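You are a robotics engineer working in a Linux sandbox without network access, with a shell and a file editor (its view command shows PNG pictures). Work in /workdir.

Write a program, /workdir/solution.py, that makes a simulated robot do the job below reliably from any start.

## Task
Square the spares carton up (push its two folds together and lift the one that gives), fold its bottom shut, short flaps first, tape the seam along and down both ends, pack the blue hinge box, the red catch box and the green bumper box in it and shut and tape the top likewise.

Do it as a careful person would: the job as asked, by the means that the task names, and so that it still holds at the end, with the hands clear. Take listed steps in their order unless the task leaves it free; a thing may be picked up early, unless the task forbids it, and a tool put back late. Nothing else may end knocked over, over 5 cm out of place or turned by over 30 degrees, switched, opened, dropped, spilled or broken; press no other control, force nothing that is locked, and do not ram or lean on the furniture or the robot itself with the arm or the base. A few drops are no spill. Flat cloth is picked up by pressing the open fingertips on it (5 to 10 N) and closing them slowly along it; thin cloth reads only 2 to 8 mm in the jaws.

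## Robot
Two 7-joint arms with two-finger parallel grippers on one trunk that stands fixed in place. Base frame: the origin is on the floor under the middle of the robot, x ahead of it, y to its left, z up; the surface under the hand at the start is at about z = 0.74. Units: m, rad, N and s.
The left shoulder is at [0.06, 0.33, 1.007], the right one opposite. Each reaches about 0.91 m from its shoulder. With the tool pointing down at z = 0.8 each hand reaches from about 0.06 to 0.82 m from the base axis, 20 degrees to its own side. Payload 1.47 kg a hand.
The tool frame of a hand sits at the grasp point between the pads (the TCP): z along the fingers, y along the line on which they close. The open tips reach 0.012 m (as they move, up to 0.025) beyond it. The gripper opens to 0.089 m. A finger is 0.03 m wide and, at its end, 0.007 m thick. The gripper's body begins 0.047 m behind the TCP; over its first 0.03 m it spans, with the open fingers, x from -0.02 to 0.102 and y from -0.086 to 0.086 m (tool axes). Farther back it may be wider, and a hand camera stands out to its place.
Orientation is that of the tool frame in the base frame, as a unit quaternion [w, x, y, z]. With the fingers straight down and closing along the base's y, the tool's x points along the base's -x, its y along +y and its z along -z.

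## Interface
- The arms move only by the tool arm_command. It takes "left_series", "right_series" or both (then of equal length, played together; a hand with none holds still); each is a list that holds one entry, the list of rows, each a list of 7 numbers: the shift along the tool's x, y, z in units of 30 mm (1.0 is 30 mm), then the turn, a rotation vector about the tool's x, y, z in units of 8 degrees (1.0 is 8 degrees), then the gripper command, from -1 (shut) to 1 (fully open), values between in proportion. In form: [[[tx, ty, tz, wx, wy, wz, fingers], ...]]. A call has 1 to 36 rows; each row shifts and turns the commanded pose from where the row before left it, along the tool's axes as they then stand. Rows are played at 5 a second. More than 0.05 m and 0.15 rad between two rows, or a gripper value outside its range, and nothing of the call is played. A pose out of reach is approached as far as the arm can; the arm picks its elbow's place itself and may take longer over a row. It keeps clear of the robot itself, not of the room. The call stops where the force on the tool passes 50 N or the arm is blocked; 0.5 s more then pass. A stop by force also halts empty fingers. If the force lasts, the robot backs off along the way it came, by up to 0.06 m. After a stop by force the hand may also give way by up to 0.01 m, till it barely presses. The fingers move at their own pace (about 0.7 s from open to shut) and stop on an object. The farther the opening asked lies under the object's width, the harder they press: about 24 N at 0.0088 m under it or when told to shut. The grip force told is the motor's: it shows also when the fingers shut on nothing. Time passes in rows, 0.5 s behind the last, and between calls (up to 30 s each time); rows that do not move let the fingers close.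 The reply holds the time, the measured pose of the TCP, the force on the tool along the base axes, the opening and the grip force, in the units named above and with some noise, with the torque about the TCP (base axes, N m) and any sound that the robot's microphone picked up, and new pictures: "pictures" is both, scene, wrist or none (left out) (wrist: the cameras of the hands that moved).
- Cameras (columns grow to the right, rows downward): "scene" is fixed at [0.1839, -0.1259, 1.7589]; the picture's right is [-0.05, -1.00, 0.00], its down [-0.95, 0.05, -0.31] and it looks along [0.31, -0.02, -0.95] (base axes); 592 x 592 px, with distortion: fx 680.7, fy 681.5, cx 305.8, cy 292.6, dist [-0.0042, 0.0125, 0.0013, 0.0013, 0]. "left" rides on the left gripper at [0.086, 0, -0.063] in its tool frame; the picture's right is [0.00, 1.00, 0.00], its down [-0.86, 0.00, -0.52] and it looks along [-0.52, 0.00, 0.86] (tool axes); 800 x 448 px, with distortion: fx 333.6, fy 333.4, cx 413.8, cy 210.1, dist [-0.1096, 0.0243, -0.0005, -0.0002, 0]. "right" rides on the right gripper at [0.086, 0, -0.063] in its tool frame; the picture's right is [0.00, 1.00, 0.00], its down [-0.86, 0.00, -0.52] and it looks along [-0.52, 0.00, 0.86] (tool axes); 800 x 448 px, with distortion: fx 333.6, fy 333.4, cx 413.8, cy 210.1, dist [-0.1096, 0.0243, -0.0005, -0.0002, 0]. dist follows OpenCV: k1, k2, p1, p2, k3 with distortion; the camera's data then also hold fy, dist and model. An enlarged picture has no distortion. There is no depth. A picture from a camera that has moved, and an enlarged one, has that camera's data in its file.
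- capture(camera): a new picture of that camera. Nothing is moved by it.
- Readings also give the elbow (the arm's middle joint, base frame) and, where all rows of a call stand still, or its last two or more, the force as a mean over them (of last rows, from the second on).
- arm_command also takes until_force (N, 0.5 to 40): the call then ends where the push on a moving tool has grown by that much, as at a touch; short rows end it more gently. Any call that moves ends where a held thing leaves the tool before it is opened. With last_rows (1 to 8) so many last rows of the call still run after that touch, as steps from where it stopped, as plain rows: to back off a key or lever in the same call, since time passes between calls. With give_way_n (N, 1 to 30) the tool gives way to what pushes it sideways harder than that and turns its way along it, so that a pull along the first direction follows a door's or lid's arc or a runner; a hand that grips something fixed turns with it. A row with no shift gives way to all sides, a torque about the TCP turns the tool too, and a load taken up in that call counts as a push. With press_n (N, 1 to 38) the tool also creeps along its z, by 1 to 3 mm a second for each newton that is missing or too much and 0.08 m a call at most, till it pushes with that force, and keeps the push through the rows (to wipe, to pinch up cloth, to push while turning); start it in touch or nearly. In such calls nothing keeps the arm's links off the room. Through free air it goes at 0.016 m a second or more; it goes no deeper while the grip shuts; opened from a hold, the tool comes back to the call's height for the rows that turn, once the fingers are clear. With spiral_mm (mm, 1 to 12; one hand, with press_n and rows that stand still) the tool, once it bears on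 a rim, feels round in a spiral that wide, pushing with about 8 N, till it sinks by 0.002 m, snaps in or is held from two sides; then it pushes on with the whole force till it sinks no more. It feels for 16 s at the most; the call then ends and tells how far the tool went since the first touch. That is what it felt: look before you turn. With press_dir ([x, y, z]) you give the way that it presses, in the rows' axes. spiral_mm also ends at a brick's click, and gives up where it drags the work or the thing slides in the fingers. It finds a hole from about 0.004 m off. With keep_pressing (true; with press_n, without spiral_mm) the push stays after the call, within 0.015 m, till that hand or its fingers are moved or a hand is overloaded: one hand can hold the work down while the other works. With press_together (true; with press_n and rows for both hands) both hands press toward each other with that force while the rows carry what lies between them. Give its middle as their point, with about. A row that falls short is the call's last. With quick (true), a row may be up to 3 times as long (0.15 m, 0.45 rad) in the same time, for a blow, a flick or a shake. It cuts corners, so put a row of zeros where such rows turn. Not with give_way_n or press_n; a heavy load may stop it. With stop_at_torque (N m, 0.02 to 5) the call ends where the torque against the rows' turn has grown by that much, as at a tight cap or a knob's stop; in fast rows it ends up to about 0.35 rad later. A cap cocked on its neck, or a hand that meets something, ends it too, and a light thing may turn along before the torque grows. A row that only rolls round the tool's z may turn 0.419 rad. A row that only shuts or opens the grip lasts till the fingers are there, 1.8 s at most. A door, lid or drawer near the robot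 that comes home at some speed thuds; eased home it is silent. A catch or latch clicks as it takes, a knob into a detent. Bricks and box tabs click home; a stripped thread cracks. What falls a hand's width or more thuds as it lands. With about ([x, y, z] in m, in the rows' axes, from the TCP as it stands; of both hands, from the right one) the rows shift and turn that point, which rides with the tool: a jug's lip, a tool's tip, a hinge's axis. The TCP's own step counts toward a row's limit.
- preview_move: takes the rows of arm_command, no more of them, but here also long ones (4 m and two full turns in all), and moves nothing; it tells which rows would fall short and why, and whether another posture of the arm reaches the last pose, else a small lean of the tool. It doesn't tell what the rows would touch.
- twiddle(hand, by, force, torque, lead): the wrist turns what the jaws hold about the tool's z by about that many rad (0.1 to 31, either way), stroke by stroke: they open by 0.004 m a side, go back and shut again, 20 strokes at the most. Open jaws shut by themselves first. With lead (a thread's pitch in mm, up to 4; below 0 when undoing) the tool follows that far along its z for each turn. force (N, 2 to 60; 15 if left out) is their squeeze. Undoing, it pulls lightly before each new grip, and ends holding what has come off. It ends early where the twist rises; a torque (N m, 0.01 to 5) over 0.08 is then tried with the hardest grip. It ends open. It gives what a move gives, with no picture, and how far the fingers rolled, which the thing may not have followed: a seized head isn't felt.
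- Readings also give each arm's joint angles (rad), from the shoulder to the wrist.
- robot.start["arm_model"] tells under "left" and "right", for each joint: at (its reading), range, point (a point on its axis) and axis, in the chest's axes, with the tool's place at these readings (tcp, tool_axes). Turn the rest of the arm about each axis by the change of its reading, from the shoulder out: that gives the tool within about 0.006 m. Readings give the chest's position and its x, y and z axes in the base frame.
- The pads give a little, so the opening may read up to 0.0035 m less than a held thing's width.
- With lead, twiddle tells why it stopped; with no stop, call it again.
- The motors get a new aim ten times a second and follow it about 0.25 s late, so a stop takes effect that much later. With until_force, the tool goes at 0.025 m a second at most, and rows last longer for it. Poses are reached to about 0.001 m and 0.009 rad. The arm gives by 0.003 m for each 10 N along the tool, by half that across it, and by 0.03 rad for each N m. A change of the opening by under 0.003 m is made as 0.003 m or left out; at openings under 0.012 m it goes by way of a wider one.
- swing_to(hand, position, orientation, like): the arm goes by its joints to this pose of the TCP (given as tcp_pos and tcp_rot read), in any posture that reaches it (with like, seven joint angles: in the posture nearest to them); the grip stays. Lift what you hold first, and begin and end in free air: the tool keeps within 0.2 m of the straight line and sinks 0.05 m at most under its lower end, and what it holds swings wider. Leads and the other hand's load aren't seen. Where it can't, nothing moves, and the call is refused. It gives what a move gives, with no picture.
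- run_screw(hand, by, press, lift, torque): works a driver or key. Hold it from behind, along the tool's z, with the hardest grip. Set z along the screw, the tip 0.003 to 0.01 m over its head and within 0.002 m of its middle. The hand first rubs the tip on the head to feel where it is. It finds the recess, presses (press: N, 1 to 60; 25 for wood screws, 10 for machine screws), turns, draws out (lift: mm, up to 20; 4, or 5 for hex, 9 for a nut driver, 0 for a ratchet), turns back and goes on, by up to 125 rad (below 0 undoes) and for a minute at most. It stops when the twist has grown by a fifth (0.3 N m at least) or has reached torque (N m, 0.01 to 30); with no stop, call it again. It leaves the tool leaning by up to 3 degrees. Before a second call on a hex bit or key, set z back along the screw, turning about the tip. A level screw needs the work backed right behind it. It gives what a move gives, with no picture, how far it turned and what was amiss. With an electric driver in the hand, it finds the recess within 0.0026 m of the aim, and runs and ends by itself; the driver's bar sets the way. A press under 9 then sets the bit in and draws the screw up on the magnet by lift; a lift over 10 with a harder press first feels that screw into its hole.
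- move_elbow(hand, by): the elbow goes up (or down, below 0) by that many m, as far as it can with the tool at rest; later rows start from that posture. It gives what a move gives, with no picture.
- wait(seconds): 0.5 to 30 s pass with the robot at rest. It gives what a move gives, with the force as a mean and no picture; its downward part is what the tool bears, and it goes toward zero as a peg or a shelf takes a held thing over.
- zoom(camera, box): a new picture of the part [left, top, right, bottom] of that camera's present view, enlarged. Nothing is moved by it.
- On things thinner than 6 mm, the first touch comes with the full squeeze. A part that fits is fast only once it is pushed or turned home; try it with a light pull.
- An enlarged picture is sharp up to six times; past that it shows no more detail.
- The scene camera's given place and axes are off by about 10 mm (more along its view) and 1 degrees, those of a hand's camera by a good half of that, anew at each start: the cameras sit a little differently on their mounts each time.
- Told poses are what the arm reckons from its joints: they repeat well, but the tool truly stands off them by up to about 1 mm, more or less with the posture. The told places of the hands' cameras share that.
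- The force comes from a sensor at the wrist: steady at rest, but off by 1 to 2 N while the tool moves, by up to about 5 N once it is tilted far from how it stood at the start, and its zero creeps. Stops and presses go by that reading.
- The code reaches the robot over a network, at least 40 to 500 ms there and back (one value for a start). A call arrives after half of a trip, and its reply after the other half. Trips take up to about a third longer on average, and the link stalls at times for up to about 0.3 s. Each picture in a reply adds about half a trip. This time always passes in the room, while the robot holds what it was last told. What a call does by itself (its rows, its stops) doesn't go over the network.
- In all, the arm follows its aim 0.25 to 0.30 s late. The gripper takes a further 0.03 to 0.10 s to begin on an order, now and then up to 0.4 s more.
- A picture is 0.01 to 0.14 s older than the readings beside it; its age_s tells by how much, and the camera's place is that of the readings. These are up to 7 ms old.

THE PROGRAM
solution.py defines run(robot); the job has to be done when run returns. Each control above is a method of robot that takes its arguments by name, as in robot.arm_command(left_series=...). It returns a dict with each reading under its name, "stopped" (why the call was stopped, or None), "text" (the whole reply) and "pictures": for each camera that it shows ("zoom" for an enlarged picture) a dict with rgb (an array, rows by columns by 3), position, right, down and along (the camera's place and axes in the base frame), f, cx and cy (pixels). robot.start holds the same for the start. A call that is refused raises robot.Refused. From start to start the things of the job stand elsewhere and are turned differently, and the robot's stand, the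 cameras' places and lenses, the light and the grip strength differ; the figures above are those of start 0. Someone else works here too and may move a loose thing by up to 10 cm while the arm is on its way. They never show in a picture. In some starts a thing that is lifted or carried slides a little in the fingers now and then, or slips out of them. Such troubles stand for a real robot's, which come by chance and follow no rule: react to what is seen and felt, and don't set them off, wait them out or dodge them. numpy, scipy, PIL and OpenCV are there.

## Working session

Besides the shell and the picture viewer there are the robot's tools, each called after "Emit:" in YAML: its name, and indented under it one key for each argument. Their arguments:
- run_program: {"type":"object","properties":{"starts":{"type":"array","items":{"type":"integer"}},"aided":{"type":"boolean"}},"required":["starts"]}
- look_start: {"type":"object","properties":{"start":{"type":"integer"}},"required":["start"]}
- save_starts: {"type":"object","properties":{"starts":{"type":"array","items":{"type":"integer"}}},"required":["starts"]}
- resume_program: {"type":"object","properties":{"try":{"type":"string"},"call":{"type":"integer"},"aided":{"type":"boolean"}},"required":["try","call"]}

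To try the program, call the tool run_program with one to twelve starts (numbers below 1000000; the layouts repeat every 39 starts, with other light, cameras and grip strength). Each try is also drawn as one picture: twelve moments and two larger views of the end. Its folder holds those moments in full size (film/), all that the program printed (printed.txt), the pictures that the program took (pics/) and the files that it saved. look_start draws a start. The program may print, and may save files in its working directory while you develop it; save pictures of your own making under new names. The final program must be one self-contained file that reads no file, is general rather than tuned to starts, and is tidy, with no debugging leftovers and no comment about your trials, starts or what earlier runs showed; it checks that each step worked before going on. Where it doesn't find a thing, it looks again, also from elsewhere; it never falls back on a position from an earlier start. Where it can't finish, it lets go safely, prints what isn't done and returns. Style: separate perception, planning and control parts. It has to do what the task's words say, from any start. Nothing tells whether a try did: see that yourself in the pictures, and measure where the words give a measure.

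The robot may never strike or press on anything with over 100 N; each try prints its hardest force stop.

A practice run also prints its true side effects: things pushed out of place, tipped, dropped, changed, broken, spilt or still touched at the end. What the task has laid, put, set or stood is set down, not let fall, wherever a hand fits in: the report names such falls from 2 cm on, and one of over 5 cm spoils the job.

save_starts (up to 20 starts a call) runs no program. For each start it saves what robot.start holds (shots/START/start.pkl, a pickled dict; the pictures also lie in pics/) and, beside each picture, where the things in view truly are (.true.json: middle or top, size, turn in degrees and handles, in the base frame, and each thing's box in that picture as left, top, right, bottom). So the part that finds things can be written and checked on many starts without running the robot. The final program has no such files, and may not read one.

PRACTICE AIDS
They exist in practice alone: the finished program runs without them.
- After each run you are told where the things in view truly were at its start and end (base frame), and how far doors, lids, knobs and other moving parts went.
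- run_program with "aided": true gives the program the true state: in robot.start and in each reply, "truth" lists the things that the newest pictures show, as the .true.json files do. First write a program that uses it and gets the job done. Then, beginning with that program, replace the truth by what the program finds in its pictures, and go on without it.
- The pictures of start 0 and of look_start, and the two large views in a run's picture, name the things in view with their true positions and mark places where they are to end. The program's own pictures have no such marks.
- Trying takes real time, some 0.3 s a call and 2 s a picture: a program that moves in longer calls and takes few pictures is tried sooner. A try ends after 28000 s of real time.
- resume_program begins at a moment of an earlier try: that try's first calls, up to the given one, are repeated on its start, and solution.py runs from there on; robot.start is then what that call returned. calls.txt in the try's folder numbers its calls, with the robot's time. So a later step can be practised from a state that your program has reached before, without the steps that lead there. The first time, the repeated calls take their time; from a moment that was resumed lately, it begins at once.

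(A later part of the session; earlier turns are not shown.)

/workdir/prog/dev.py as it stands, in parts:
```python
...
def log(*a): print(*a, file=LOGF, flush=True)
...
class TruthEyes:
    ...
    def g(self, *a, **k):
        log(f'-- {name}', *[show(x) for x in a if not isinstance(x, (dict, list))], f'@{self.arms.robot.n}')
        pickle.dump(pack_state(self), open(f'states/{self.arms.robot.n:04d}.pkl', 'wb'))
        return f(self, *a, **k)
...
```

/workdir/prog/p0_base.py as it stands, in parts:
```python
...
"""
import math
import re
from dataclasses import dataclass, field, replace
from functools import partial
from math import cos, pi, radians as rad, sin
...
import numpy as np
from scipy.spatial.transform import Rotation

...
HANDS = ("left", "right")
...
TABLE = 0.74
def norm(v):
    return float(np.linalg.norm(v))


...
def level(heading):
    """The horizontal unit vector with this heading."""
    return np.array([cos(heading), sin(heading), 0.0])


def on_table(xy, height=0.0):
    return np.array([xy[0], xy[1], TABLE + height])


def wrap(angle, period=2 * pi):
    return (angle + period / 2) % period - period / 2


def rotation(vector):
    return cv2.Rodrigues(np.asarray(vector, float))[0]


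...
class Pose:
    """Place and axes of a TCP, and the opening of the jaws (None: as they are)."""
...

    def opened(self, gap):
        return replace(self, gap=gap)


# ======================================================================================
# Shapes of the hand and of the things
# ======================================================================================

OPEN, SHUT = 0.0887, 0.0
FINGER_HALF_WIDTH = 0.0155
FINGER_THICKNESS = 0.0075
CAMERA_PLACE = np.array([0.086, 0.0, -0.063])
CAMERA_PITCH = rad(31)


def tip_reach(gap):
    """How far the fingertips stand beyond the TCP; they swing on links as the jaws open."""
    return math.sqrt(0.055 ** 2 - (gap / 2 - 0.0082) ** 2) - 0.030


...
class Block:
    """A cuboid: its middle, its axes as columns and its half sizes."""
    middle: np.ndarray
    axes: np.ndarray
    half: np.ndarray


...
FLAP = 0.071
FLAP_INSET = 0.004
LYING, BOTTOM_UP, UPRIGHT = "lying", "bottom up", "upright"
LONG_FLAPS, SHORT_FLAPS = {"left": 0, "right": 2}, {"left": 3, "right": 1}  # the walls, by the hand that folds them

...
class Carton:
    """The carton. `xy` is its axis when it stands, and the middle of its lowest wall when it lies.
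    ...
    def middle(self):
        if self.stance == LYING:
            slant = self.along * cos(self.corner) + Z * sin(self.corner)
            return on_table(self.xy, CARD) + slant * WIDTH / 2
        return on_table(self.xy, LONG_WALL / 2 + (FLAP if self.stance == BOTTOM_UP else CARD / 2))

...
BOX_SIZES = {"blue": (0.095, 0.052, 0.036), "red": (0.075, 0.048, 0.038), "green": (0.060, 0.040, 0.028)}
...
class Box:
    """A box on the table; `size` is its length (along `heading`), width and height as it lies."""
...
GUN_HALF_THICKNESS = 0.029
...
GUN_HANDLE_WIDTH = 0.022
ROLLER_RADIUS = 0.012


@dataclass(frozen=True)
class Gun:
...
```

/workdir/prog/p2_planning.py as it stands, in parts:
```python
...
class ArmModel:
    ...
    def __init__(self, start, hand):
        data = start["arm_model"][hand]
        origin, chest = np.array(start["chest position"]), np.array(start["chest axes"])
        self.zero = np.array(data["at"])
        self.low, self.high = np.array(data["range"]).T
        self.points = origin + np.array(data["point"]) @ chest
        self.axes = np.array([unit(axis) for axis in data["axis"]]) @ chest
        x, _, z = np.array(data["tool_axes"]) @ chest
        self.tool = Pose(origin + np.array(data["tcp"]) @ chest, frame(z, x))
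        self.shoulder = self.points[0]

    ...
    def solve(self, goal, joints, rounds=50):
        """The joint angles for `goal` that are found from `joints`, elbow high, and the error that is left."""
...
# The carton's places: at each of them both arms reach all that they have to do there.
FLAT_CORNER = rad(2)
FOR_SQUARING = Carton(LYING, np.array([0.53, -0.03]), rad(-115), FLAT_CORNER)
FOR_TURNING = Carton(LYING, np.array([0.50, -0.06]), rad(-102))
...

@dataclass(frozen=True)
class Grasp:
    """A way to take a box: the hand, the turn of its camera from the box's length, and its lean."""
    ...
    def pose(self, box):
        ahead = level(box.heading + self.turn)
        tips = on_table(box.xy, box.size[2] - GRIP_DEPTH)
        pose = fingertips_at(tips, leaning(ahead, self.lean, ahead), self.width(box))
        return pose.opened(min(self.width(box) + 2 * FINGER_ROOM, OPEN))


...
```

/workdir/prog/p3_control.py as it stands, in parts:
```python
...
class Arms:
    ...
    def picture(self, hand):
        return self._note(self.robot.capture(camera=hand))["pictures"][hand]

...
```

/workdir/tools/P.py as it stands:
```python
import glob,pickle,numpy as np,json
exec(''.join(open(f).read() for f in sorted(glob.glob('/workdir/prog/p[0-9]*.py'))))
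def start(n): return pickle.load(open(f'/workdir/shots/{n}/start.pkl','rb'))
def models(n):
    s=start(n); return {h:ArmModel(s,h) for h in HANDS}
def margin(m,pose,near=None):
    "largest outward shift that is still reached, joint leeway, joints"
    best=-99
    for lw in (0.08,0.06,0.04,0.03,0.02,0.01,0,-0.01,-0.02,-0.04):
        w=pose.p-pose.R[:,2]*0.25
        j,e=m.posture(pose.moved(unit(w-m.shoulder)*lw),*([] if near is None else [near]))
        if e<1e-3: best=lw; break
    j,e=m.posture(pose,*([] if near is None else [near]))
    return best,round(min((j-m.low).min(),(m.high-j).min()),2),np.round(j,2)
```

View /workdir/out/m.png

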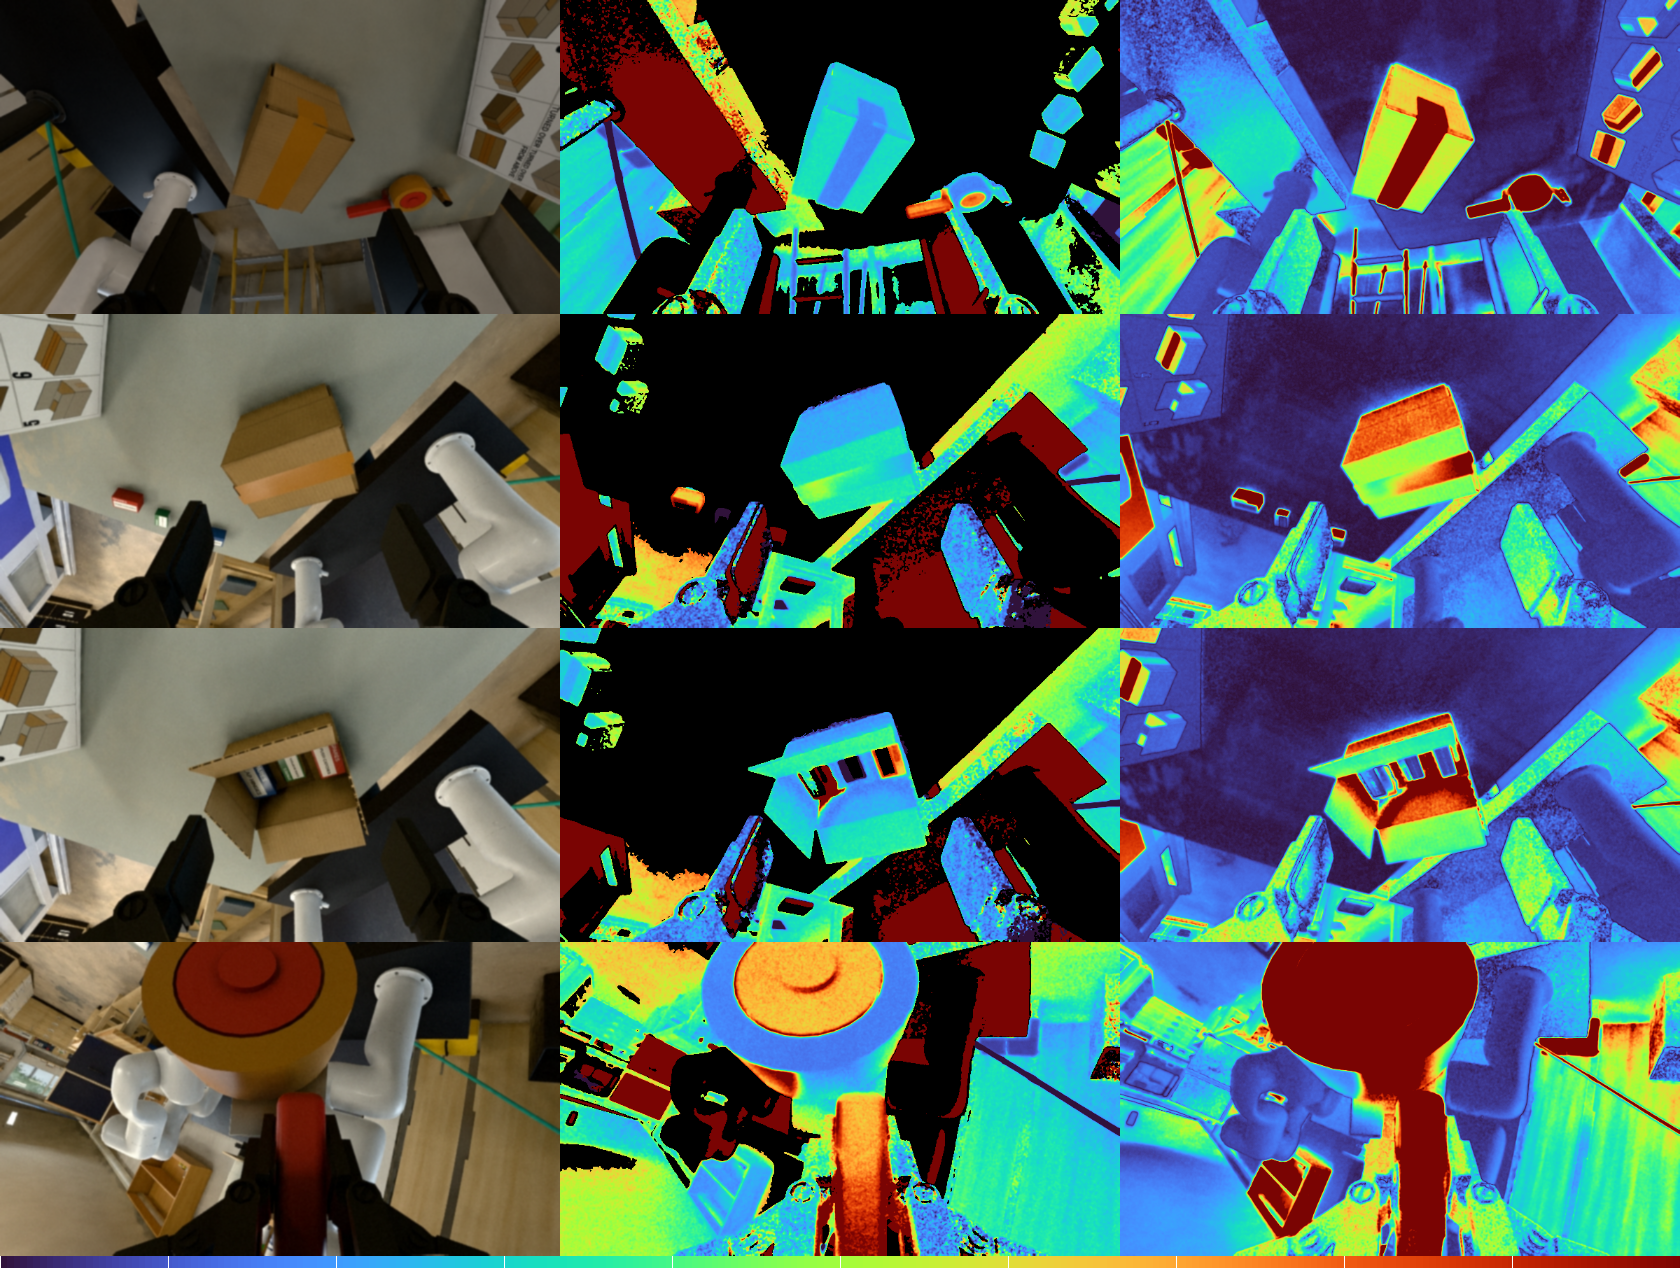

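```bash
cd /workdir; python3 - <<'E'
s=open('prog/p0_base.py').read()
s=s.replace('''    """A cuboid: its middle, its axes as columns and its half sizes."""
    middle: np.ndarray
    axes: np.ndarray
    half: np.ndarray
''','''    """A cuboid: its middle, its axes as columns and its half sizes. With no height it is a disc."""
    middle: np.ndarray
    axes: np.ndarray
    half: np.ndarray

    def points(self, shares, inset=0.0):
        """The points of a grid through the block; `shares` runs from -1 to 1 along each of its axes."""
        grid = np.array(list(itertools.product(*shares))) * np.maximum(self.half - inset, 0)
        return self.middle + grid @ self.axes.T

    def corners(self):
        return self.points([(-1, 1)] * 3)
''')
s=s.replace("import math\n","import itertools\nimport math\n")
s=s.replace("from functools import partial","from functools import lru_cache, partial")
s=s.replace('''    def opened(self, gap):
        return replace(self, gap=gap)
''','''    def opened(self, gap):
        return replace(self, gap=gap)

    def then(self, other):
        """The pose that is `other` when seen from this one."""
        return Pose(self.p + self.R @ other.p, self.R @ other.R)

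    def inverse(self):
        return Pose(-self.R.T @ self.p, self.R.T)

    def nudged(self, v):
        """Shifted by v[:3] and turned by v[3:], in its own axes."""
        return self.then(Pose(v[:3], rotation(v[3:])))
''')
i=s.index('@dataclass(frozen=True)\nclass Gun:')
s=s[:i]+'''GUN_CORE = Block(np.array([0.034, 0.010, 0.0255]), np.eye(3), np.array([0.0365, 0.0365, 0.0]))
GUN_HANDLE = Block(np.array([-0.094, -0.017, 0.0]), np.eye(3), np.array([0.065, 0.010, 0.016]))


@dataclass(frozen=True)
class Gun:
    """The tape gun, at `pose` nudged by `nudge`. Its blocks are its red parts: the roll's core and the handle."""
    pose: Pose
    nudge: np.ndarray = field(default_factory=lambda: np.zeros(6))

    @staticmethod
    def lying(xy, heading):
        return Gun(Pose(on_table(xy, GUN_HALF_THICKNESS), rotation(Z * heading)))

    @property
    def place(self):
        return self.pose.nudged(self.nudge)

    def parameters(self):
        return self.nudge

    def with_parameters(self, v):
        return replace(self, nudge=v)

    def blocks(self):
        place = self.place
        return [Block(place.p + place.R @ part.middle, place.R, part.half) for part in (GUN_CORE, GUN_HANDLE)]
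'''
s=s.replace("ROLLER_RADIUS = 0.012\n\n\nGUN_CORE","ROLLER_RADIUS = 0.012\nGUN_CORE")
open('prog/p0_base.py','w').write(s)
E
cat > prog/p1_perception.py <<'E'


# ======================================================================================
# Perception: pictures
# ======================================================================================

# A colour's hue, how far that may stray, and its least strength, in the plane of
# log(red / green) and log(blue / green) that has the table's grey as its origin.
TINTS = {"card": (rad(-64), rad(17), 0.33), "red": (rad(-14), rad(24), 0.45),
         "blue": (rad(146), rad(32), 0.33), "green": (rad(-152), rad(32), 0.28)}


@dataclass
class Camera:
    """What is learnt about a hand's camera: how it sees grey, and how it truly sits on its mount."""
    grey: np.ndarray = None
    mount: np.ndarray = field(default_factory=lambda: np.zeros(6))


class View:
    """One picture from a hand's camera, taken with the TCP at `tool`."""

    def __init__(self, picture, camera, tool):
        self.camera, self.tool = camera, tool
        self.told = Pose(np.array(picture["position"]),
                         np.column_stack([picture["right"], picture["down"], picture["along"]]))
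        self.lens = np.array([[picture["f"], 0, picture["cx"]], [0, picture["fy"], picture["cy"]], [0, 0, 1]])
        self.distortion = np.array(picture["dist"])
        red, green, blue = cv2.split(np.log(cv2.GaussianBlur(picture["rgb"].astype(np.float32), (0, 0), 0.8) + 8))
        self.image = cv2.merge([red - green, blue - green, green])
        self.clear = self._beside_fingers()
        if camera.grey is None:
            camera.grey = self._table_grey()
        self.image[..., :2] -= camera.grey
        self._masks = {}

    def _beside_fingers(self):
        """1 where the hand's own fingers are not in the way."""
        clear = np.ones(self.image.shape[:2], np.float32)
        inner, tip = self.tool.gap / 2 - 0.002, tip_reach(self.tool.gap) + 0.003
        for side in (-1, 1):
            corners = np.array([(x, side * (inner + y), z) for x in (-0.019, 0.019)
                                for y, z in ((0, tip), (0.014, tip), (0, -0.04), (0.045, -0.04))])
            pixels = self.project(self.tool.p + corners @ self.tool.R.T, self.told)
            cv2.fillConvexPoly(clear, cv2.convexHull(pixels.astype(np.int32)), 0)
        return clear

    def _table_grey(self):
        ground = np.array([on_table(xy) for xy in grid((0.36, 0.74), (-0.6, 0.34), 0.01)])
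        pixels = self.project(ground)
        tints = self.sample(self.image, pixels[self.sample(self.clear, pixels) == 1])[:, :2]
        return np.median(tints[np.linalg.norm(tints - [0, -0.06], axis=1) < 0.2], axis=0)

    @property
    def eye(self):
        return self.told.nudged(self.camera.mount)

    def project(self, points, eye=None):
        """The pixels at which points appear; those far outside the picture are only told to be outside."""
        eye = eye or self.eye
        local = (points - eye.p) @ eye.R
        x, y = np.moveaxis(np.clip(local[..., :2] / np.maximum(local[..., 2:], 1e-3), -1.6, 1.6), -1, 0)
        k1, k2, p1, p2, k3 = self.distortion
        r = x * x + y * y
        scale = 1 + r * (k1 + r * (k2 + r * k3))
        bent = np.stack([x * scale + 2 * p1 * x * y + p2 * (r + 2 * x * x),
                         y * scale + 2 * p2 * x * y + p1 * (r + 2 * y * y)], -1)
        return bent * np.diag(self.lens)[:2] + self.lens[:2, 2]

    def point_at(self, pixel, height):
        """The point that is seen at a pixel, if it lies `height` above the table."""
        x, y = cv2.undistortPoints(np.array([[pixel]], float), self.lens, self.distortion).ravel()
        eye = self.eye
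        ray = eye.R @ [x, y, 1]
        return eye.p + ray * (TABLE + height - eye.p[2]) / min(ray[2], -1e-3)

    @staticmethod
    def sample(image, pixels, outside=0.0):
        columns, rows = np.moveaxis(pixels, -1, 0)
        layers = [map_coordinates(layer, [rows, columns], order=1, cval=outside) for layer in cv2.split(image)]
        return layers[0] if len(layers) == 1 else np.stack(layers, -1)

    def mask(self, colour):
        """1 where the picture has this colour, 0 where it has not, 0.5 where a finger hides it."""
        if colour not in self._masks:
            hue, stray, least = TINTS[colour]
            a, b = cv2.split(cv2.GaussianBlur(self.image, (0, 0), 0.8))[:2]
            has = (abs(wrap(np.arctan2(b, a) - hue)) < stray) & (np.hypot(a, b) > least)
            self._masks[colour] = np.where(self.clear > 0, has, 0.5).astype(np.float32)
        return self._masks[colour]

    def shows(self, colour, points):
        return self.sample(self.mask(colour), self.project(points), outside=0.5)

    def patches(self, colour):
        """The convex outlines of the patches of this colour."""
        joined = cv2.morphologyEx((self.mask(colour) == 1).astype(np.uint8), cv2.MORPH_CLOSE, np.ones((5, 5), np.uint8))
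        contours, _ = cv2.findContours(joined, cv2.RETR_EXTERNAL, cv2.CHAIN_APPROX_SIMPLE)
        hulls = [cv2.convexHull(contour).astype(np.float32) for contour in contours]
        return [hull for hull in hulls if cv2.contourArea(hull) > 100]


def grid(xs, ys, step):
    return np.array(list(itertools.product(np.arange(xs[0], xs[1] + 1e-9, step), np.arange(ys[0], ys[1] + 1e-9, step))))


def centroid(hull):
    moments = cv2.moments(hull)
    return np.array([moments["m10"], moments["m01"]]) / moments["m00"]


# ======================================================================================
# Perception: fitting a shape to the edges in pictures
# ======================================================================================

EDGE_STEP = 0.005
CLEAR_EDGE = 0.05  # the change of colour from pixel to pixel that counts as an edge


@lru_cache(None)
def edges_of(half):
    """Points on a block's edges in its own axes, the way each edge runs, and the two faces that meet there."""
    if half[2] == 0:
        angles = np.arange(0, 2 * pi, 0.5 * EDGE_STEP / half[0])
        return [(level(a) * half[0], level(a + pi / 2), np.zeros(3)) for a in angles]
    return [(faces * half + run * place, run, faces)
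            for run, length in zip(np.eye(3), half) if length > EDGE_STEP
            for faces in np.array(list(itertools.product((-1, 0, 1), repeat=3))) if np.all(abs(faces) == 1 - run)
            for place in np.arange(-length + 0.7 * EDGE_STEP, length - 0.5 * EDGE_STEP, EDGE_STEP)]


def hidden(points, owners, blocks, eye):
    """Which points a block other than their own hides from `eye`."""
    behind = np.zeros(len(points), bool)
    for i, block in enumerate(blocks):
        if block.half[2] > 0:
            start, way = (points - block.middle) @ block.axes, (eye - points) @ block.axes + 1e-9
            crossings = (np.array([-1, 1])[:, None, None] * (block.half + 0.0004) - start) / way
            enter, leave = crossings.min(0).max(1), crossings.max(0).min(1)
            behind |= (enter < leave) & (leave > 0) & (owners != i)
    return behind


class Contour:
    """The points on the blocks' edges that stand out against what lies behind them in a view."""

    def __init__(self, view, blocks, only=None):
        self.view = view
        eye, parts = view.eye.p, []
        for i in range(len(blocks)) if only is None else only:
            local, run, faces = edge_table(tuple(blocks[i].half))
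            facing = (faces * ((eye - blocks[i].middle) @ blocks[i].axes) > blocks[i].half) & (faces != 0)
            keep = (facing.sum(1) == 1) | ~faces.any(1)
            parts.append((np.full(keep.sum(), i), local[keep], run[keep]))
        self.owners, self.local, run = map(np.concatenate, zip(*parts))
        points = self.points(blocks)
        pixels = view.project(points)
        along = view.project(self.points(blocks, run * 0.001)) - pixels
        outward = pixels - view.project(self.points(blocks, (run @ np.ones(3) == 0) [:, None] * 0 - self.local * 0.02))
        normals = along[:, ::-1] * [1, -1] / (np.linalg.norm(along, axis=1, keepdims=True) + 1e-9)
        normals *= np.sign((normals * outward).sum(1, keepdims=True))
        keep = (view.sample(view.clear, pixels) == 1) & ~hidden(points, self.owners, blocks, eye)
        self.owners, self.local, self.pixels, self.normals = (a[keep] for a in (self.owners, self.local, pixels, normals))

    def points(self, blocks, shift=0.0):
        middles, axes = np.array([b.middle for b in blocks]), np.array([b.axes for b in blocks])
        return middles[self.owners] + np.einsum("nij,nj->ni", axes[self.owners], self.local + shift)

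    def search(self, colour, reach):
        """For each point, how far out the likeliest edge within `reach` pixels lies, and how clear it is (0 to 1)."""
        steps = np.arange(-reach - 2, reach + 3)
        pixels = self.pixels[:, None] + self.normals[:, None] * steps[:, None]
        profile = self.view.sample(self.view.image, pixels, outside=np.nan)
        slope = np.nan_to_num(profile[:, 2:] - profile[:, :-2]) / 2
        strength = np.maximum(-slope[..., :2] @ level(TINTS[colour][0])[:2], 0)
        if colour == "card":  # card also stands out against card, by its shade
            strength += 0.6 * abs(slope[..., 2])
        before, here, after = strength[:, :-2], strength[:, 1:-1], strength[:, 2:]
        clearness = np.minimum(here / CLEAR_EDGE, 1) * ((here >= before) & (here > after))
        best = np.arange(len(here)), (clearness * here ** 0.3 / (1 + (steps[2:-2] / reach) ** 2)).argmax(1)
        between = (after - before)[best] / (2 * np.maximum(2 * here - before - after, 1e-6)[best])
        return steps[2:-2][best[1]] + np.clip(between, -0.5, 0.5), clearness[best]

    def support(self, colour):
        """For each point, how well the picture bears it out (0 to 1)."""
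        offsets, clearness = self.search(colour, 3)
        return clearness ** 2 * np.exp(-(offsets / 2.0) ** 2)


@lru_cache(None)
def edge_table(half):
    return [np.array(column) for column in zip(*edges_of(half))]


def fit(views, thing, colour, spread, reaches=(12, 8, 5, 3, 3), cameras=()):
    """Moves `thing` onto its edges in the views; `spread` tells how far each of its parameters may be off.

    The mounts of the given cameras are corrected along with it.
    Returns the thing, and the share of its contour that the views bear out.
    """
    count = len(spread)
    start = np.concatenate([thing.parameters()] + [np.zeros(6) for _ in cameras])
    spread = np.concatenate([spread] + [MOUNT_SPREAD for _ in cameras])
    values = np.concatenate([thing.parameters()] + [camera.mount for camera in cameras])

    def blocks_at(v):
        for i, camera in enumerate(cameras):
            camera.mount = v[count + 6 * i:count + 6 * i + 6]
        return thing.with_parameters(v[:count]).blocks()

    def shifts(v):
        blocks = blocks_at(v)
        return np.concatenate([((c.view.project(c.points(blocks)) - c.pixels) * c.normals).sum(1) for c in contours])

    for reach in reaches:
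        contours = [Contour(view, blocks_at(values)) for view in views]
        offsets, clearness = map(np.concatenate, zip(*(contour.search(colour, reach) for contour in contours)))
        jacobian = np.column_stack([shifts(values + step) for step in np.diag(spread * 0.001)]) / 0.001
        step = np.zeros(len(values))
        for _ in range(8):
            weights = 0.1 * clearness ** 2 / (1 + ((offsets - jacobian @ step) / (0.3 * reach)) ** 2) ** 2
            step = np.linalg.solve(jacobian.T @ (jacobian * weights[:, None]) + np.eye(len(values)),
                                   jacobian.T @ (weights * offsets) - (values - start) / spread)
        values = values + step * spread
    support = np.concatenate([Contour(view, blocks_at(values)).support(colour) for view in views])
    return thing.with_parameters(values[:count]), support.sum() / max(len(support), 30)


MOUNT_SPREAD = np.r_[np.full(3, 0.005), np.full(3, rad(0.6))]


def best_placement(views, colour, points, pivot, spots, turns):
    """The spot for `pivot`, and the turn about it, that put the most of `points` on this colour; and that share."""
    shifts = np.c_[spots - pivot[:2], np.zeros(len(spots))][:, None]
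    shares = np.array([np.mean([view.shows(colour, pivot + (points - pivot) @ rotation(Z * turn).T + shifts).mean(1)
                                for view in views], axis=0) for turn in turns])
    turn, spot = np.unravel_index(shares.argmax(), shares.shape)
    return spots[spot], turns[turn], shares.max()


# ======================================================================================
# Perception: the things
# ======================================================================================

def carton_spread(carton):
    lying = carton.stance == LYING
    return np.r_[0.02, 0.02, 0.2, 0.2 if lying else 0.06, np.full(4, 0.03 if lying else 0.15), np.full(4, 0.03)]


def place_carton(views, guess, spots, turns):
    """The guessed carton at the place where its colour is seen, and how much of it has that colour there."""
    points = np.vstack([block.points([(-1, 0, 1), (0,), (-1, 1)], inset=0.003) for block in guess.blocks()])
    xy, turn, share = best_placement(views, "card", points, on_table(guess.xy), spots, turns)
    return replace(guess, xy=xy, heading=guess.heading + turn), share


def find_flat_carton(views):
    """The flat carton, wherever it lies on the table; its slots tell which way round."""
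    guess = Carton(LYING, np.zeros(2), 0.0, FLAT_CORNER)
    found, _ = place_carton(views, guess, grid((0.2, 0.9), (-0.5, 0.4), 0.016), np.radians(np.arange(0, 180, 6)))
    turned = replace(found, xy=2 * found.middle[:2] - found.xy, heading=found.heading - pi)
    spread = np.r_[0.02, 0.02, 0.2, np.full(9, 0.002)]
    return max((fit(views, carton, "card", spread, (20, 12, 8, 5)) for carton in (found, turned)), key=lambda f: f[1])


def calibrate(views, carton):
    """Corrects the cameras' mounts, so that all views agree on the flat carton."""
    cameras = list({id(view.camera): view.camera for view in views}.values())
    return fit(views, carton, "card", np.r_[0.02, 0.02, 0.2, np.full(9, 0.002)], (20, 14, 9, 6, 4, 3, 3), cameras)


def find_flap(views, carton, i):
    """The angle of an upper flap that the views bear out best."""
    def score(angle):
        blocks = replace(carton, flaps=np.where(np.arange(8) == i, angle, carton.flaps)).blocks()
        face = blocks[4 + i].points([np.linspace(-1, 1, 7), (0,), (0, 1)], inset=0.004)
        return sum((Contour(view, blocks, [4 + i]).support("card") - 0.4).sum() - 4 * (view.shows("card", face) == 0).sum()
                   for view in views) - 8 * abs(angle - carton.flaps[i])
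    return max(np.radians(np.arange(-70, 96, 3)), key=score)


def find_carton(views, guesses):
    """The carton as it is near one of the guesses, and how well the views bear that out."""
    placed = [place_carton(views, guess, guess.xy + grid((-0.12, 0.12), (-0.12, 0.12), 0.012),
                           np.radians(np.arange(-36, 37, 6))) for guess in guesses]
    starts = guesses[:1] + [carton for carton, _ in sorted(placed, key=lambda p: -p[1])[:3]]
    carton, _ = max((fit(views, start, "card", carton_spread(start)) for start in starts), key=lambda f: f[1])
    if carton.stance != LYING:
        for i in (0, 2, 1, 3):
            carton = replace(carton, flaps=np.where(np.arange(8) == i, find_flap(views, carton, i), carton.flaps))
    return fit(views, carton, "card", carton_spread(carton), (5, 3, 3))


def overlap(view, hull, box):
    """How nearly a patch has the outline of the box (0 to 1)."""
    outline = cv2.convexHull(view.project(box.blocks()[0].corners()).astype(np.float32))
    common, _ = cv2.intersectConvexConvex(hull, outline)
    return common / (cv2.contourArea(hull) + cv2.contourArea(outline) - common)


def find_box(views, colour):
    """The box of this colour on the table, whichever face it lies on, and how well the views bear that out."""
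    length, width, height = BOX_SIZES[colour]
    guesses = []
    for view in views:
        for hull in view.patches(colour):
            for size in ((length, width, height), (length, height, width), (width, height, length)):
                xy = view.point_at(centroid(hull), size[2] / 2)[:2]
                if 0.15 < xy[0] < 1.05 and -0.8 < xy[1] < 0.55:
                    boxes = [Box(colour, xy, heading, size) for heading in np.radians(np.arange(0, 180, 12))]
                    guesses += [(overlap(view, hull, box), view, hull, box) for box in boxes]
    fits = []
    for _, view, hull, guess in sorted(guesses, key=lambda g: -g[0])[:12]:
        box, support = fit([view], guess, colour, np.array([0.01, 0.01, 0.3]), (8, 5, 3, 3))
        fits.append((box, support * overlap(view, hull, box) * (1.0 if box.size[2] == height else 0.8)))
    return max(fits, key=lambda f: f[1], default=(None, 0.0))


def find_gun(views):
    """The gun on the table, found by the red core of its roll and its red handle."""
    guess = Gun.lying(np.zeros(2), 0.0)
    core, handle = guess.blocks()
    points = np.vstack([core.middle + [level(a) * 0.03 for a in np.arange(0, 2 * pi, pi / 5)],
                        handle.points([np.linspace(-1, 1, 10), (0,), (1,)], inset=0.004)])
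    fits = []
    for view in views:
        spots = [view.point_at(centroid(hull), core.middle[2] - TABLE)[:2] for hull in view.patches("red")]
        if spots:
            xy, turn, _ = best_placement([view], "red", points, core.middle, np.array(spots), np.radians(np.arange(0, 360, 2)))
            guess = Gun.lying(xy - (rotation(Z * turn) @ GUN_CORE.middle)[:2], turn)
            fits.append(fit([view], guess, "red", np.array([0.01, 0.01, 1e-4, 1e-4, 1e-4, 0.1]), (8, 5, 3, 3)))
    return max(fits, key=lambda f: f[1], default=(None, 0.0))


def find_gun_hold(view, hold):
    """Where the hand is in the axes of the gun that it holds about as `hold` says."""
    guess = Gun(view.tool.then(hold.inverse()))
    gun, support = fit([view], guess, "red", np.array([0.01, 0.002, 0.01, 0.03, 0.2, 0.03]), (40, 25, 15, 8, 5, 3, 3))
    return gun.place.inverse().then(view.tool), support
E
python3 - <<'E'
s=open('/workdir/prog/p0_base.py').read()
s=s.replace("from scipy.spatial","from scipy.ndimage import map_coordinates\nfrom scipy.spatial")
s=s.replace("FLAP_INSET = 0.004\n","FLAP_INSET = 0.004\nFLAT_CORNER = rad(2)\n")
open('/workdir/prog/p0_base.py','w').write(s)
s=open('/workdir/prog/p2_planning.py').read()
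s=s.replace("FLAT_CORNER = rad(2)\nFOR_S","FOR_S")
open('/workdir/prog/p2_planning.py','w').write(s)
E
cat > tools/V.py <<'E'
# offline perception test helpers
exec(open('/workdir/tools/P.py').read())
import time,sys,os
def f3(v, n=3): return '(' + ','.join(('%.' + str(n) + 'f') % x for x in v) + ')'
def load(f,cams):
    d=pickle.load(open(f,'rb')); vs=[]
    for r in d['views']:
        r=dict(r,rgb=cv2.imdecode(r['rgb'],1))
        v=View(r,cams[r['hand']],Pose(r['tool'][0],r['tool'][1],r.get('gap',.022 if d['tag']=='hold' else OPEN))); v.raw=r; v.hand=r['hand']; v.truth=r['truth']; vs.append(v)
    more={k:(dict(Carton=Carton,Box=Box,Pose=Pose).get(x[0],dict)(**x[1]) if isinstance(x,tuple) and isinstance(x[1],dict) else x) for k,x in d['more'].items()}
    return d['tag'],vs,more
def draw(v,thing,colour,scale=2,pad=25):
    im=cv2.resize(v.raw['rgb'][...,::-1].copy(),None,fx=scale,fy=scale,interpolation=cv2.INTER_CUBIC)
    im=(255*(im/255.)**.7).astype('u1')
    c=Contour(v,thing.blocks()); s=c.support(colour)
    for p,k in zip(c.pixels,s): cv2.circle(im,tuple(((p+.5)*scale*16-8).astype(int)),16,(0,int(255*k),int(255*(1-k))),-1,cv2.LINE_AA,4)
    if len(c.pixels)==0: return im
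    lo=np.maximum(c.pixels.min(0)-pad,0).astype(int)*scale; hi=(c.pixels.max(0)+pad).astype(int)*scale
    return im[lo[1]:hi[1],lo[0]:hi[0]]
def sheet(ims,cols,size=560,out='/workdir/out/m.png'):
    T=[]
    for im in ims:
        k=min(1,size/max(im.shape[:2])); im=cv2.resize(im,None,fx=k,fy=k,interpolation=cv2.INTER_AREA); t=np.zeros((size,size,3),'u1'); t[:im.shape[0],:im.shape[1]]=im[:size,:size]; T.append(t)
    while len(T)%cols: T.append(T[0]*0)
    cv2.imwrite(out,np.vstack([np.hstack(T[i:i+cols]) for i in range(0,len(T),cols)]))
def err(c,t): 
    d=np.c_[t.along,t.across][:2].T@(c.xy-t.xy)*1000
    return f"d{f3(d,1)} h{math.degrees(wrap(c.heading-t.heading)):.1f} a{math.degrees(c.corner-t.corner):.1f}/{math.degrees(t.corner):.0f} fl{f3(np.degrees(c.flaps-t.flaps)[:4],0)}"
def calibrated(run):
    cams={h:Camera() for h in HANDS}
    tag,vs,more=load(glob.glob(f'/workdir/runs/{run}/looks/*flat*')[0],cams)
    c,q=find_flat_carton(vs[:2]); c2,q2=calibrate(vs,c)
    return cams,vs,more['result'],(c,q),(c2,q2)
E
cat > /tmp/t.py <<'E'
exec(open('/workdir/tools/V.py').read())
for run in ('039_start1','050_start2','052_start2','050_start3','052_start3','050_start4'):
    t0=time.time(); cams,vs,t,(c,q),(c2,q2)=calibrated(run)
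    print(run,err(c,t)[:24],round(q,2),'|',err(c2,t)[:24],round(q2,2),*[f3(cams[h].mount[:3]*1000,1)+f3(np.degrees(cams[h].mount[3:]),2) for h in HANDS],round(time.time()-t0,1))
sheet([draw(v,c2,'card') for v in vs],3)
E
python3 /tmp/t.py
```

```text
039_start1 d(129.2,-1.4) h-179.6 a0 0.45 | d(140.8,1.8) h-179.8 a0. 0.49 (2.2,-1.7,-0.3)(0.41,0.50,-0.09) (0.2,2.3,-2.0)(-0.37,-0.32,0.15) 3.3
050_start2 d(13.2,-0.5) h0.1 a-0.0/ 0.49 | d(-0.8,0.5) h-0.0 a-0.0/ 0.85 (-4.2,-6.3,-4.9)(0.49,-0.63,-0.17) (1.2,0.4,-4.8)(-0.34,0.58,0.34) 2.4
052_start2 d(13.1,-0.5) h0.1 a-0.0/ 0.48 | d(-0.8,0.7) h-0.0 a-0.0/ 0.86 (-4.2,-6.7,-4.3)(0.46,-0.58,-0.16) (1.7,0.3,-4.6)(-0.35,0.54,0.32) 1.9
050_start3 d(4.7,-6.9) h-0.6 a-0.0/ 0.47 | d(0.2,-1.4) h-0.4 a-0.0/ 0.88 (-0.5,-4.5,-2.8)(0.27,0.46,0.08) (-3.5,4.5,-4.7)(0.28,0.28,-0.82) 1.9
052_start3 d(4.2,-6.6) h-0.7 a-0.0/ 0.48 | d(0.6,-1.6) h-0.3 a-0.0/ 0.89 (-0.4,-4.1,-2.5)(0.26,0.49,-0.02) (-4.5,4.1,-5.3)(0.30,0.44,-0.89) 2.2
050_start4 d(125.6,13.1) h-142.4 a- 0.08 | d(120.0,2.2) h-149.6 a-0 0.09 (2.8,0.4,-1.4)(-0.01,0.50,-0.03) (-1.0,1.4,-0.3)(-0.16,-0.13,0.01) 2.1
```

View /workdir/out/m.png

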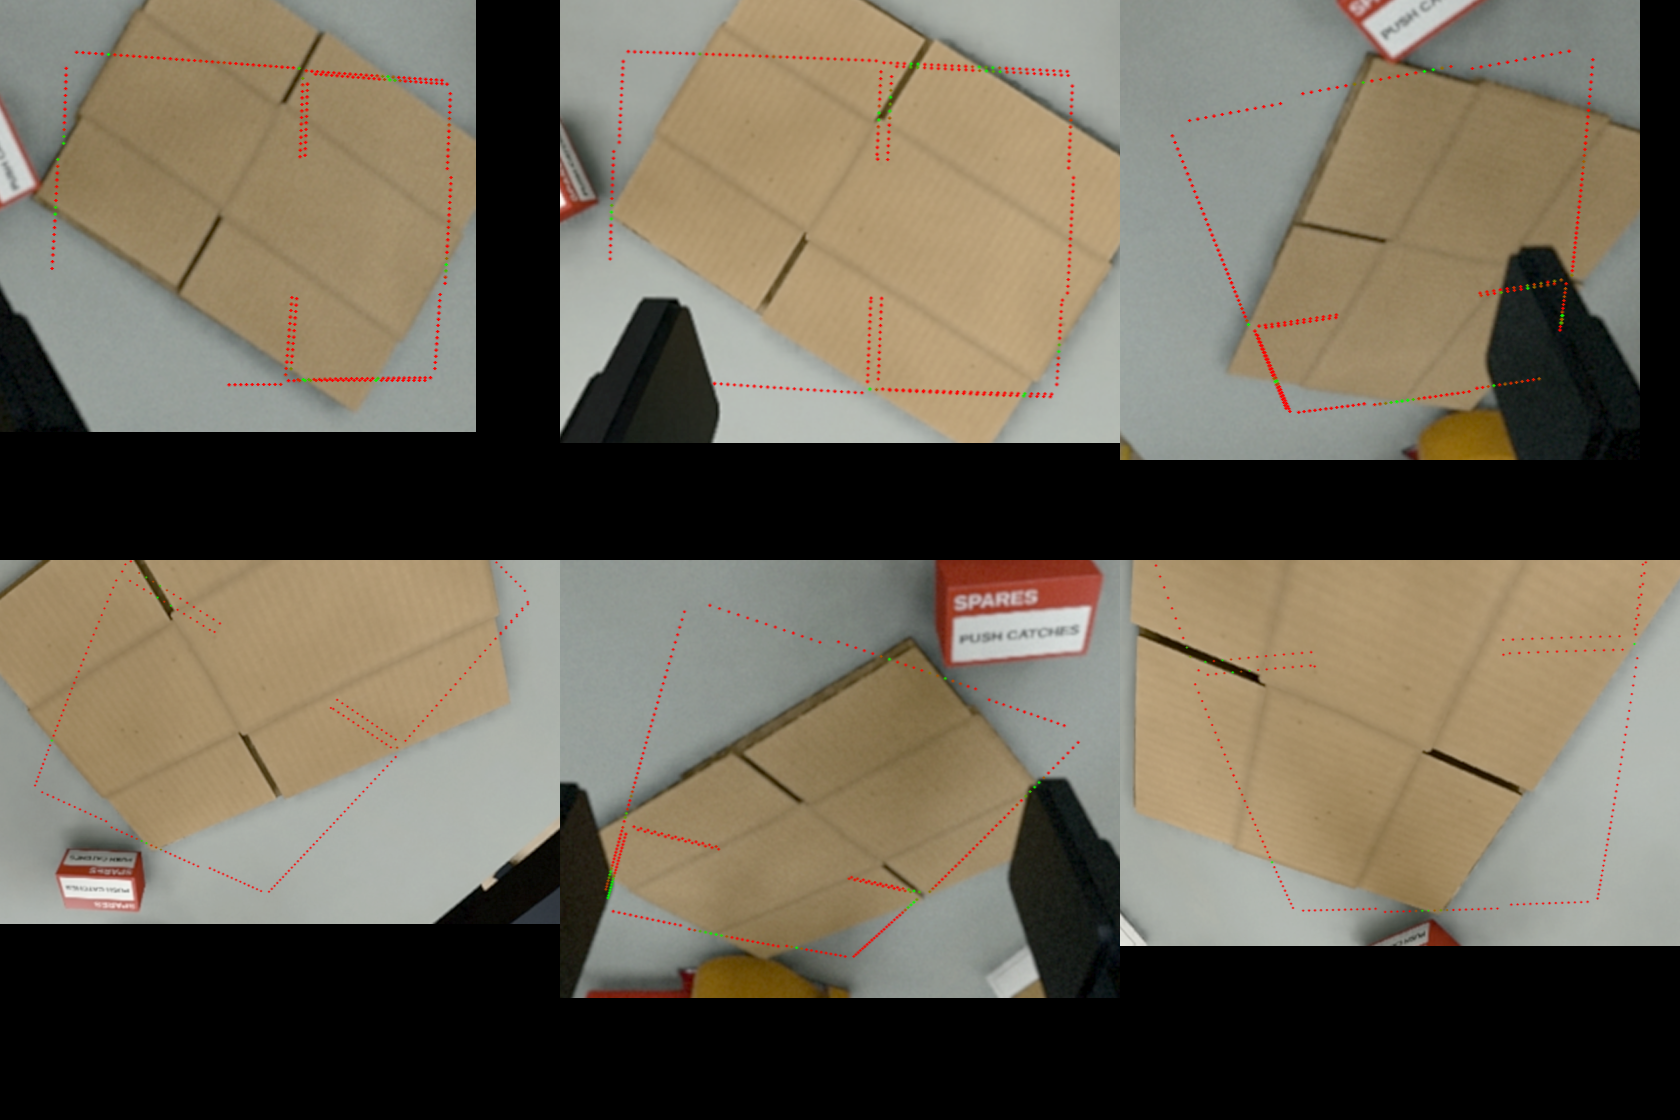

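```bash
cd /workdir; cat > /tmp/t.py <<'E'
exec(open('/workdir/tools/V.py').read())
for run in ('039_start1','050_start2','050_start3','050_start4'):
    cams={h:Camera() for h in HANDS}
    tag,vs,more=load(glob.glob(f'/workdir/runs/{run}/looks/*flat*')[0],cams); t=more['result']
    P=np.vstack([b.points([np.linspace(-1,1,7),(0,),np.linspace(-1,1,5)],.015) for b in t.blocks()])
    o=[]
    for v in vs:
        px=v.project(P); px=px[v.sample(v.clear,px)==1]; d=v.sample(v.image,px)
        o.append(f3(np.percentile(np.hypot(d[:,0],d[:,1]),[10,50]),2)+'%.0f'%np.median(np.degrees(np.arctan2(d[:,1],d[:,0]))))
    print(run,*o,[f3(c.grey,2) for c in cams.values()])
E
python3 /tmp/t.py
```

```text
039_start1 (0.41,0.44)-57 (0.42,0.44)-57 (0.42,0.44)-57 (0.41,0.44)-57 (0.42,0.45)-57 (0.41,0.44)-56 ['(0.01,-0.07)', '(0.01,-0.09)']
050_start2 (0.52,0.57)-61 (0.46,0.49)-58 (0.50,0.55)-60 (0.45,0.49)-58 (0.50,0.58)-61 (0.48,0.52)-60 ['(-0.06,-0.02)', '(0.01,-0.08)']
050_start3 (0.52,0.55)-62 (0.47,0.50)-60 (0.52,0.55)-62 (0.47,0.50)-60 (0.50,0.55)-62 (0.45,0.49)-60 ['(0.03,-0.13)', '(-0.01,-0.12)']
050_start4 (0.39,0.42)-55 (0.39,0.41)-55 (0.09,0.41)-55 (0.40,0.42)-56 (0.19,0.44)-56 (0.39,0.43)-56 ['(-0.06,-0.04)', '(-0.04,-0.05)']
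```

```bash
cd /workdir; python3 - <<'E'
s=open('/workdir/prog/p1_perception.py').read()
s=s.replace("block.points([(-1, 0, 1), (0,), (-1, 1)], inset=0.003)","block.points([(-1, -0.33, 0.33, 1), (0,), (-1, 1)], inset=0.01)")
i=s.index("def find_flat_carton"); j=s.index("def find_flap")
s=s[:i]+'''def find_flat_carton(views, cameras):
    """The flat carton, wherever it lies; its slots tell which way round. The cameras are calibrated on it."""
    guess = Carton(LYING, np.zeros(2), 0.0, FLAT_CORNER)
    found, _ = place_carton(views[:3], guess, grid((0.2, 0.9), (-0.5, 0.4), 0.016), np.radians(np.arange(0, 180, 6)))
    turned = replace(found, xy=2 * found.middle[:2] - found.xy, heading=found.heading - pi)

    def calibrate(carton):
        return fit(views, carton, "card", np.r_[0.02, 0.02, 0.2, np.full(9, 0.002)], (30, 20, 14, 9, 6, 4, 3, 3), cameras)
    return calibrate(max(map(calibrate, (found, turned)), key=lambda result: result[1])[0])


'''+s[j:]
open('/workdir/prog/p1_perception.py','w').write(s)
s=open('/workdir/tools/V.py').read()
s=s.replace("c,q=find_flat_carton(vs[:2]); c2,q2=calibrate(vs,c)","c,q=c2,q2=find_flat_carton(vs,list(cams.values()))")
open('/workdir/tools/V.py','w').write(s)
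E
cat > /tmp/t.py <<'E'
exec(open('/workdir/tools/V.py').read())
for run in ('039_start1','050_start2','052_start2','050_start3','052_start3','050_start4'):
    t0=time.time(); cams,vs,t,(c,q),(c2,q2)=calibrated(run)
    print(run,err(c2,t)[:24],round(q2,2),*[f3(cams[h].mount[:3]*1000,1)+f3(np.degrees(cams[h].mount[3:]),2) for h in HANDS],round(time.time()-t0,1))
sheet([draw(v,c2,'card') for v in vs],3,660)
E
python3 /tmp/t.py
```

```text
039_start1 d(0.6,0.8) h-0.2 a0.0/2  0.89 (0.5,-0.4,-10.9)(0.28,0.24,0.07) (0.1,1.0,-0.2)(-0.25,-0.27,0.46) 4.1
050_start2 d(-0.8,0.6) h-0.0 a-0.0/ 0.85 (-4.2,-6.3,-4.9)(0.49,-0.63,-0.17) (1.2,0.5,-4.8)(-0.34,0.58,0.34) 4.0
052_start2 d(-0.9,0.7) h-0.0 a-0.0/ 0.86 (-4.2,-6.7,-4.3)(0.47,-0.59,-0.16) (1.7,0.4,-4.6)(-0.35,0.53,0.32) 3.9
050_start3 d(0.2,-1.4) h-0.4 a-0.0/ 0.88 (-0.4,-4.5,-2.8)(0.27,0.46,0.08) (-3.5,4.4,-4.7)(0.28,0.28,-0.82) 3.8
052_start3 d(0.6,-1.6) h-0.3 a-0.0/ 0.89 (-0.3,-4.1,-2.5)(0.27,0.48,-0.02) (-4.5,4.1,-5.3)(0.30,0.44,-0.89) 4.0
050_start4 d(0.0,0.7) h0.7 a-0.0/2  0.84 (2.8,4.7,-13.1)(-0.71,0.67,0.22) (-1.4,1.1,-2.8)(0.26,-0.20,0.30) 4.1
```

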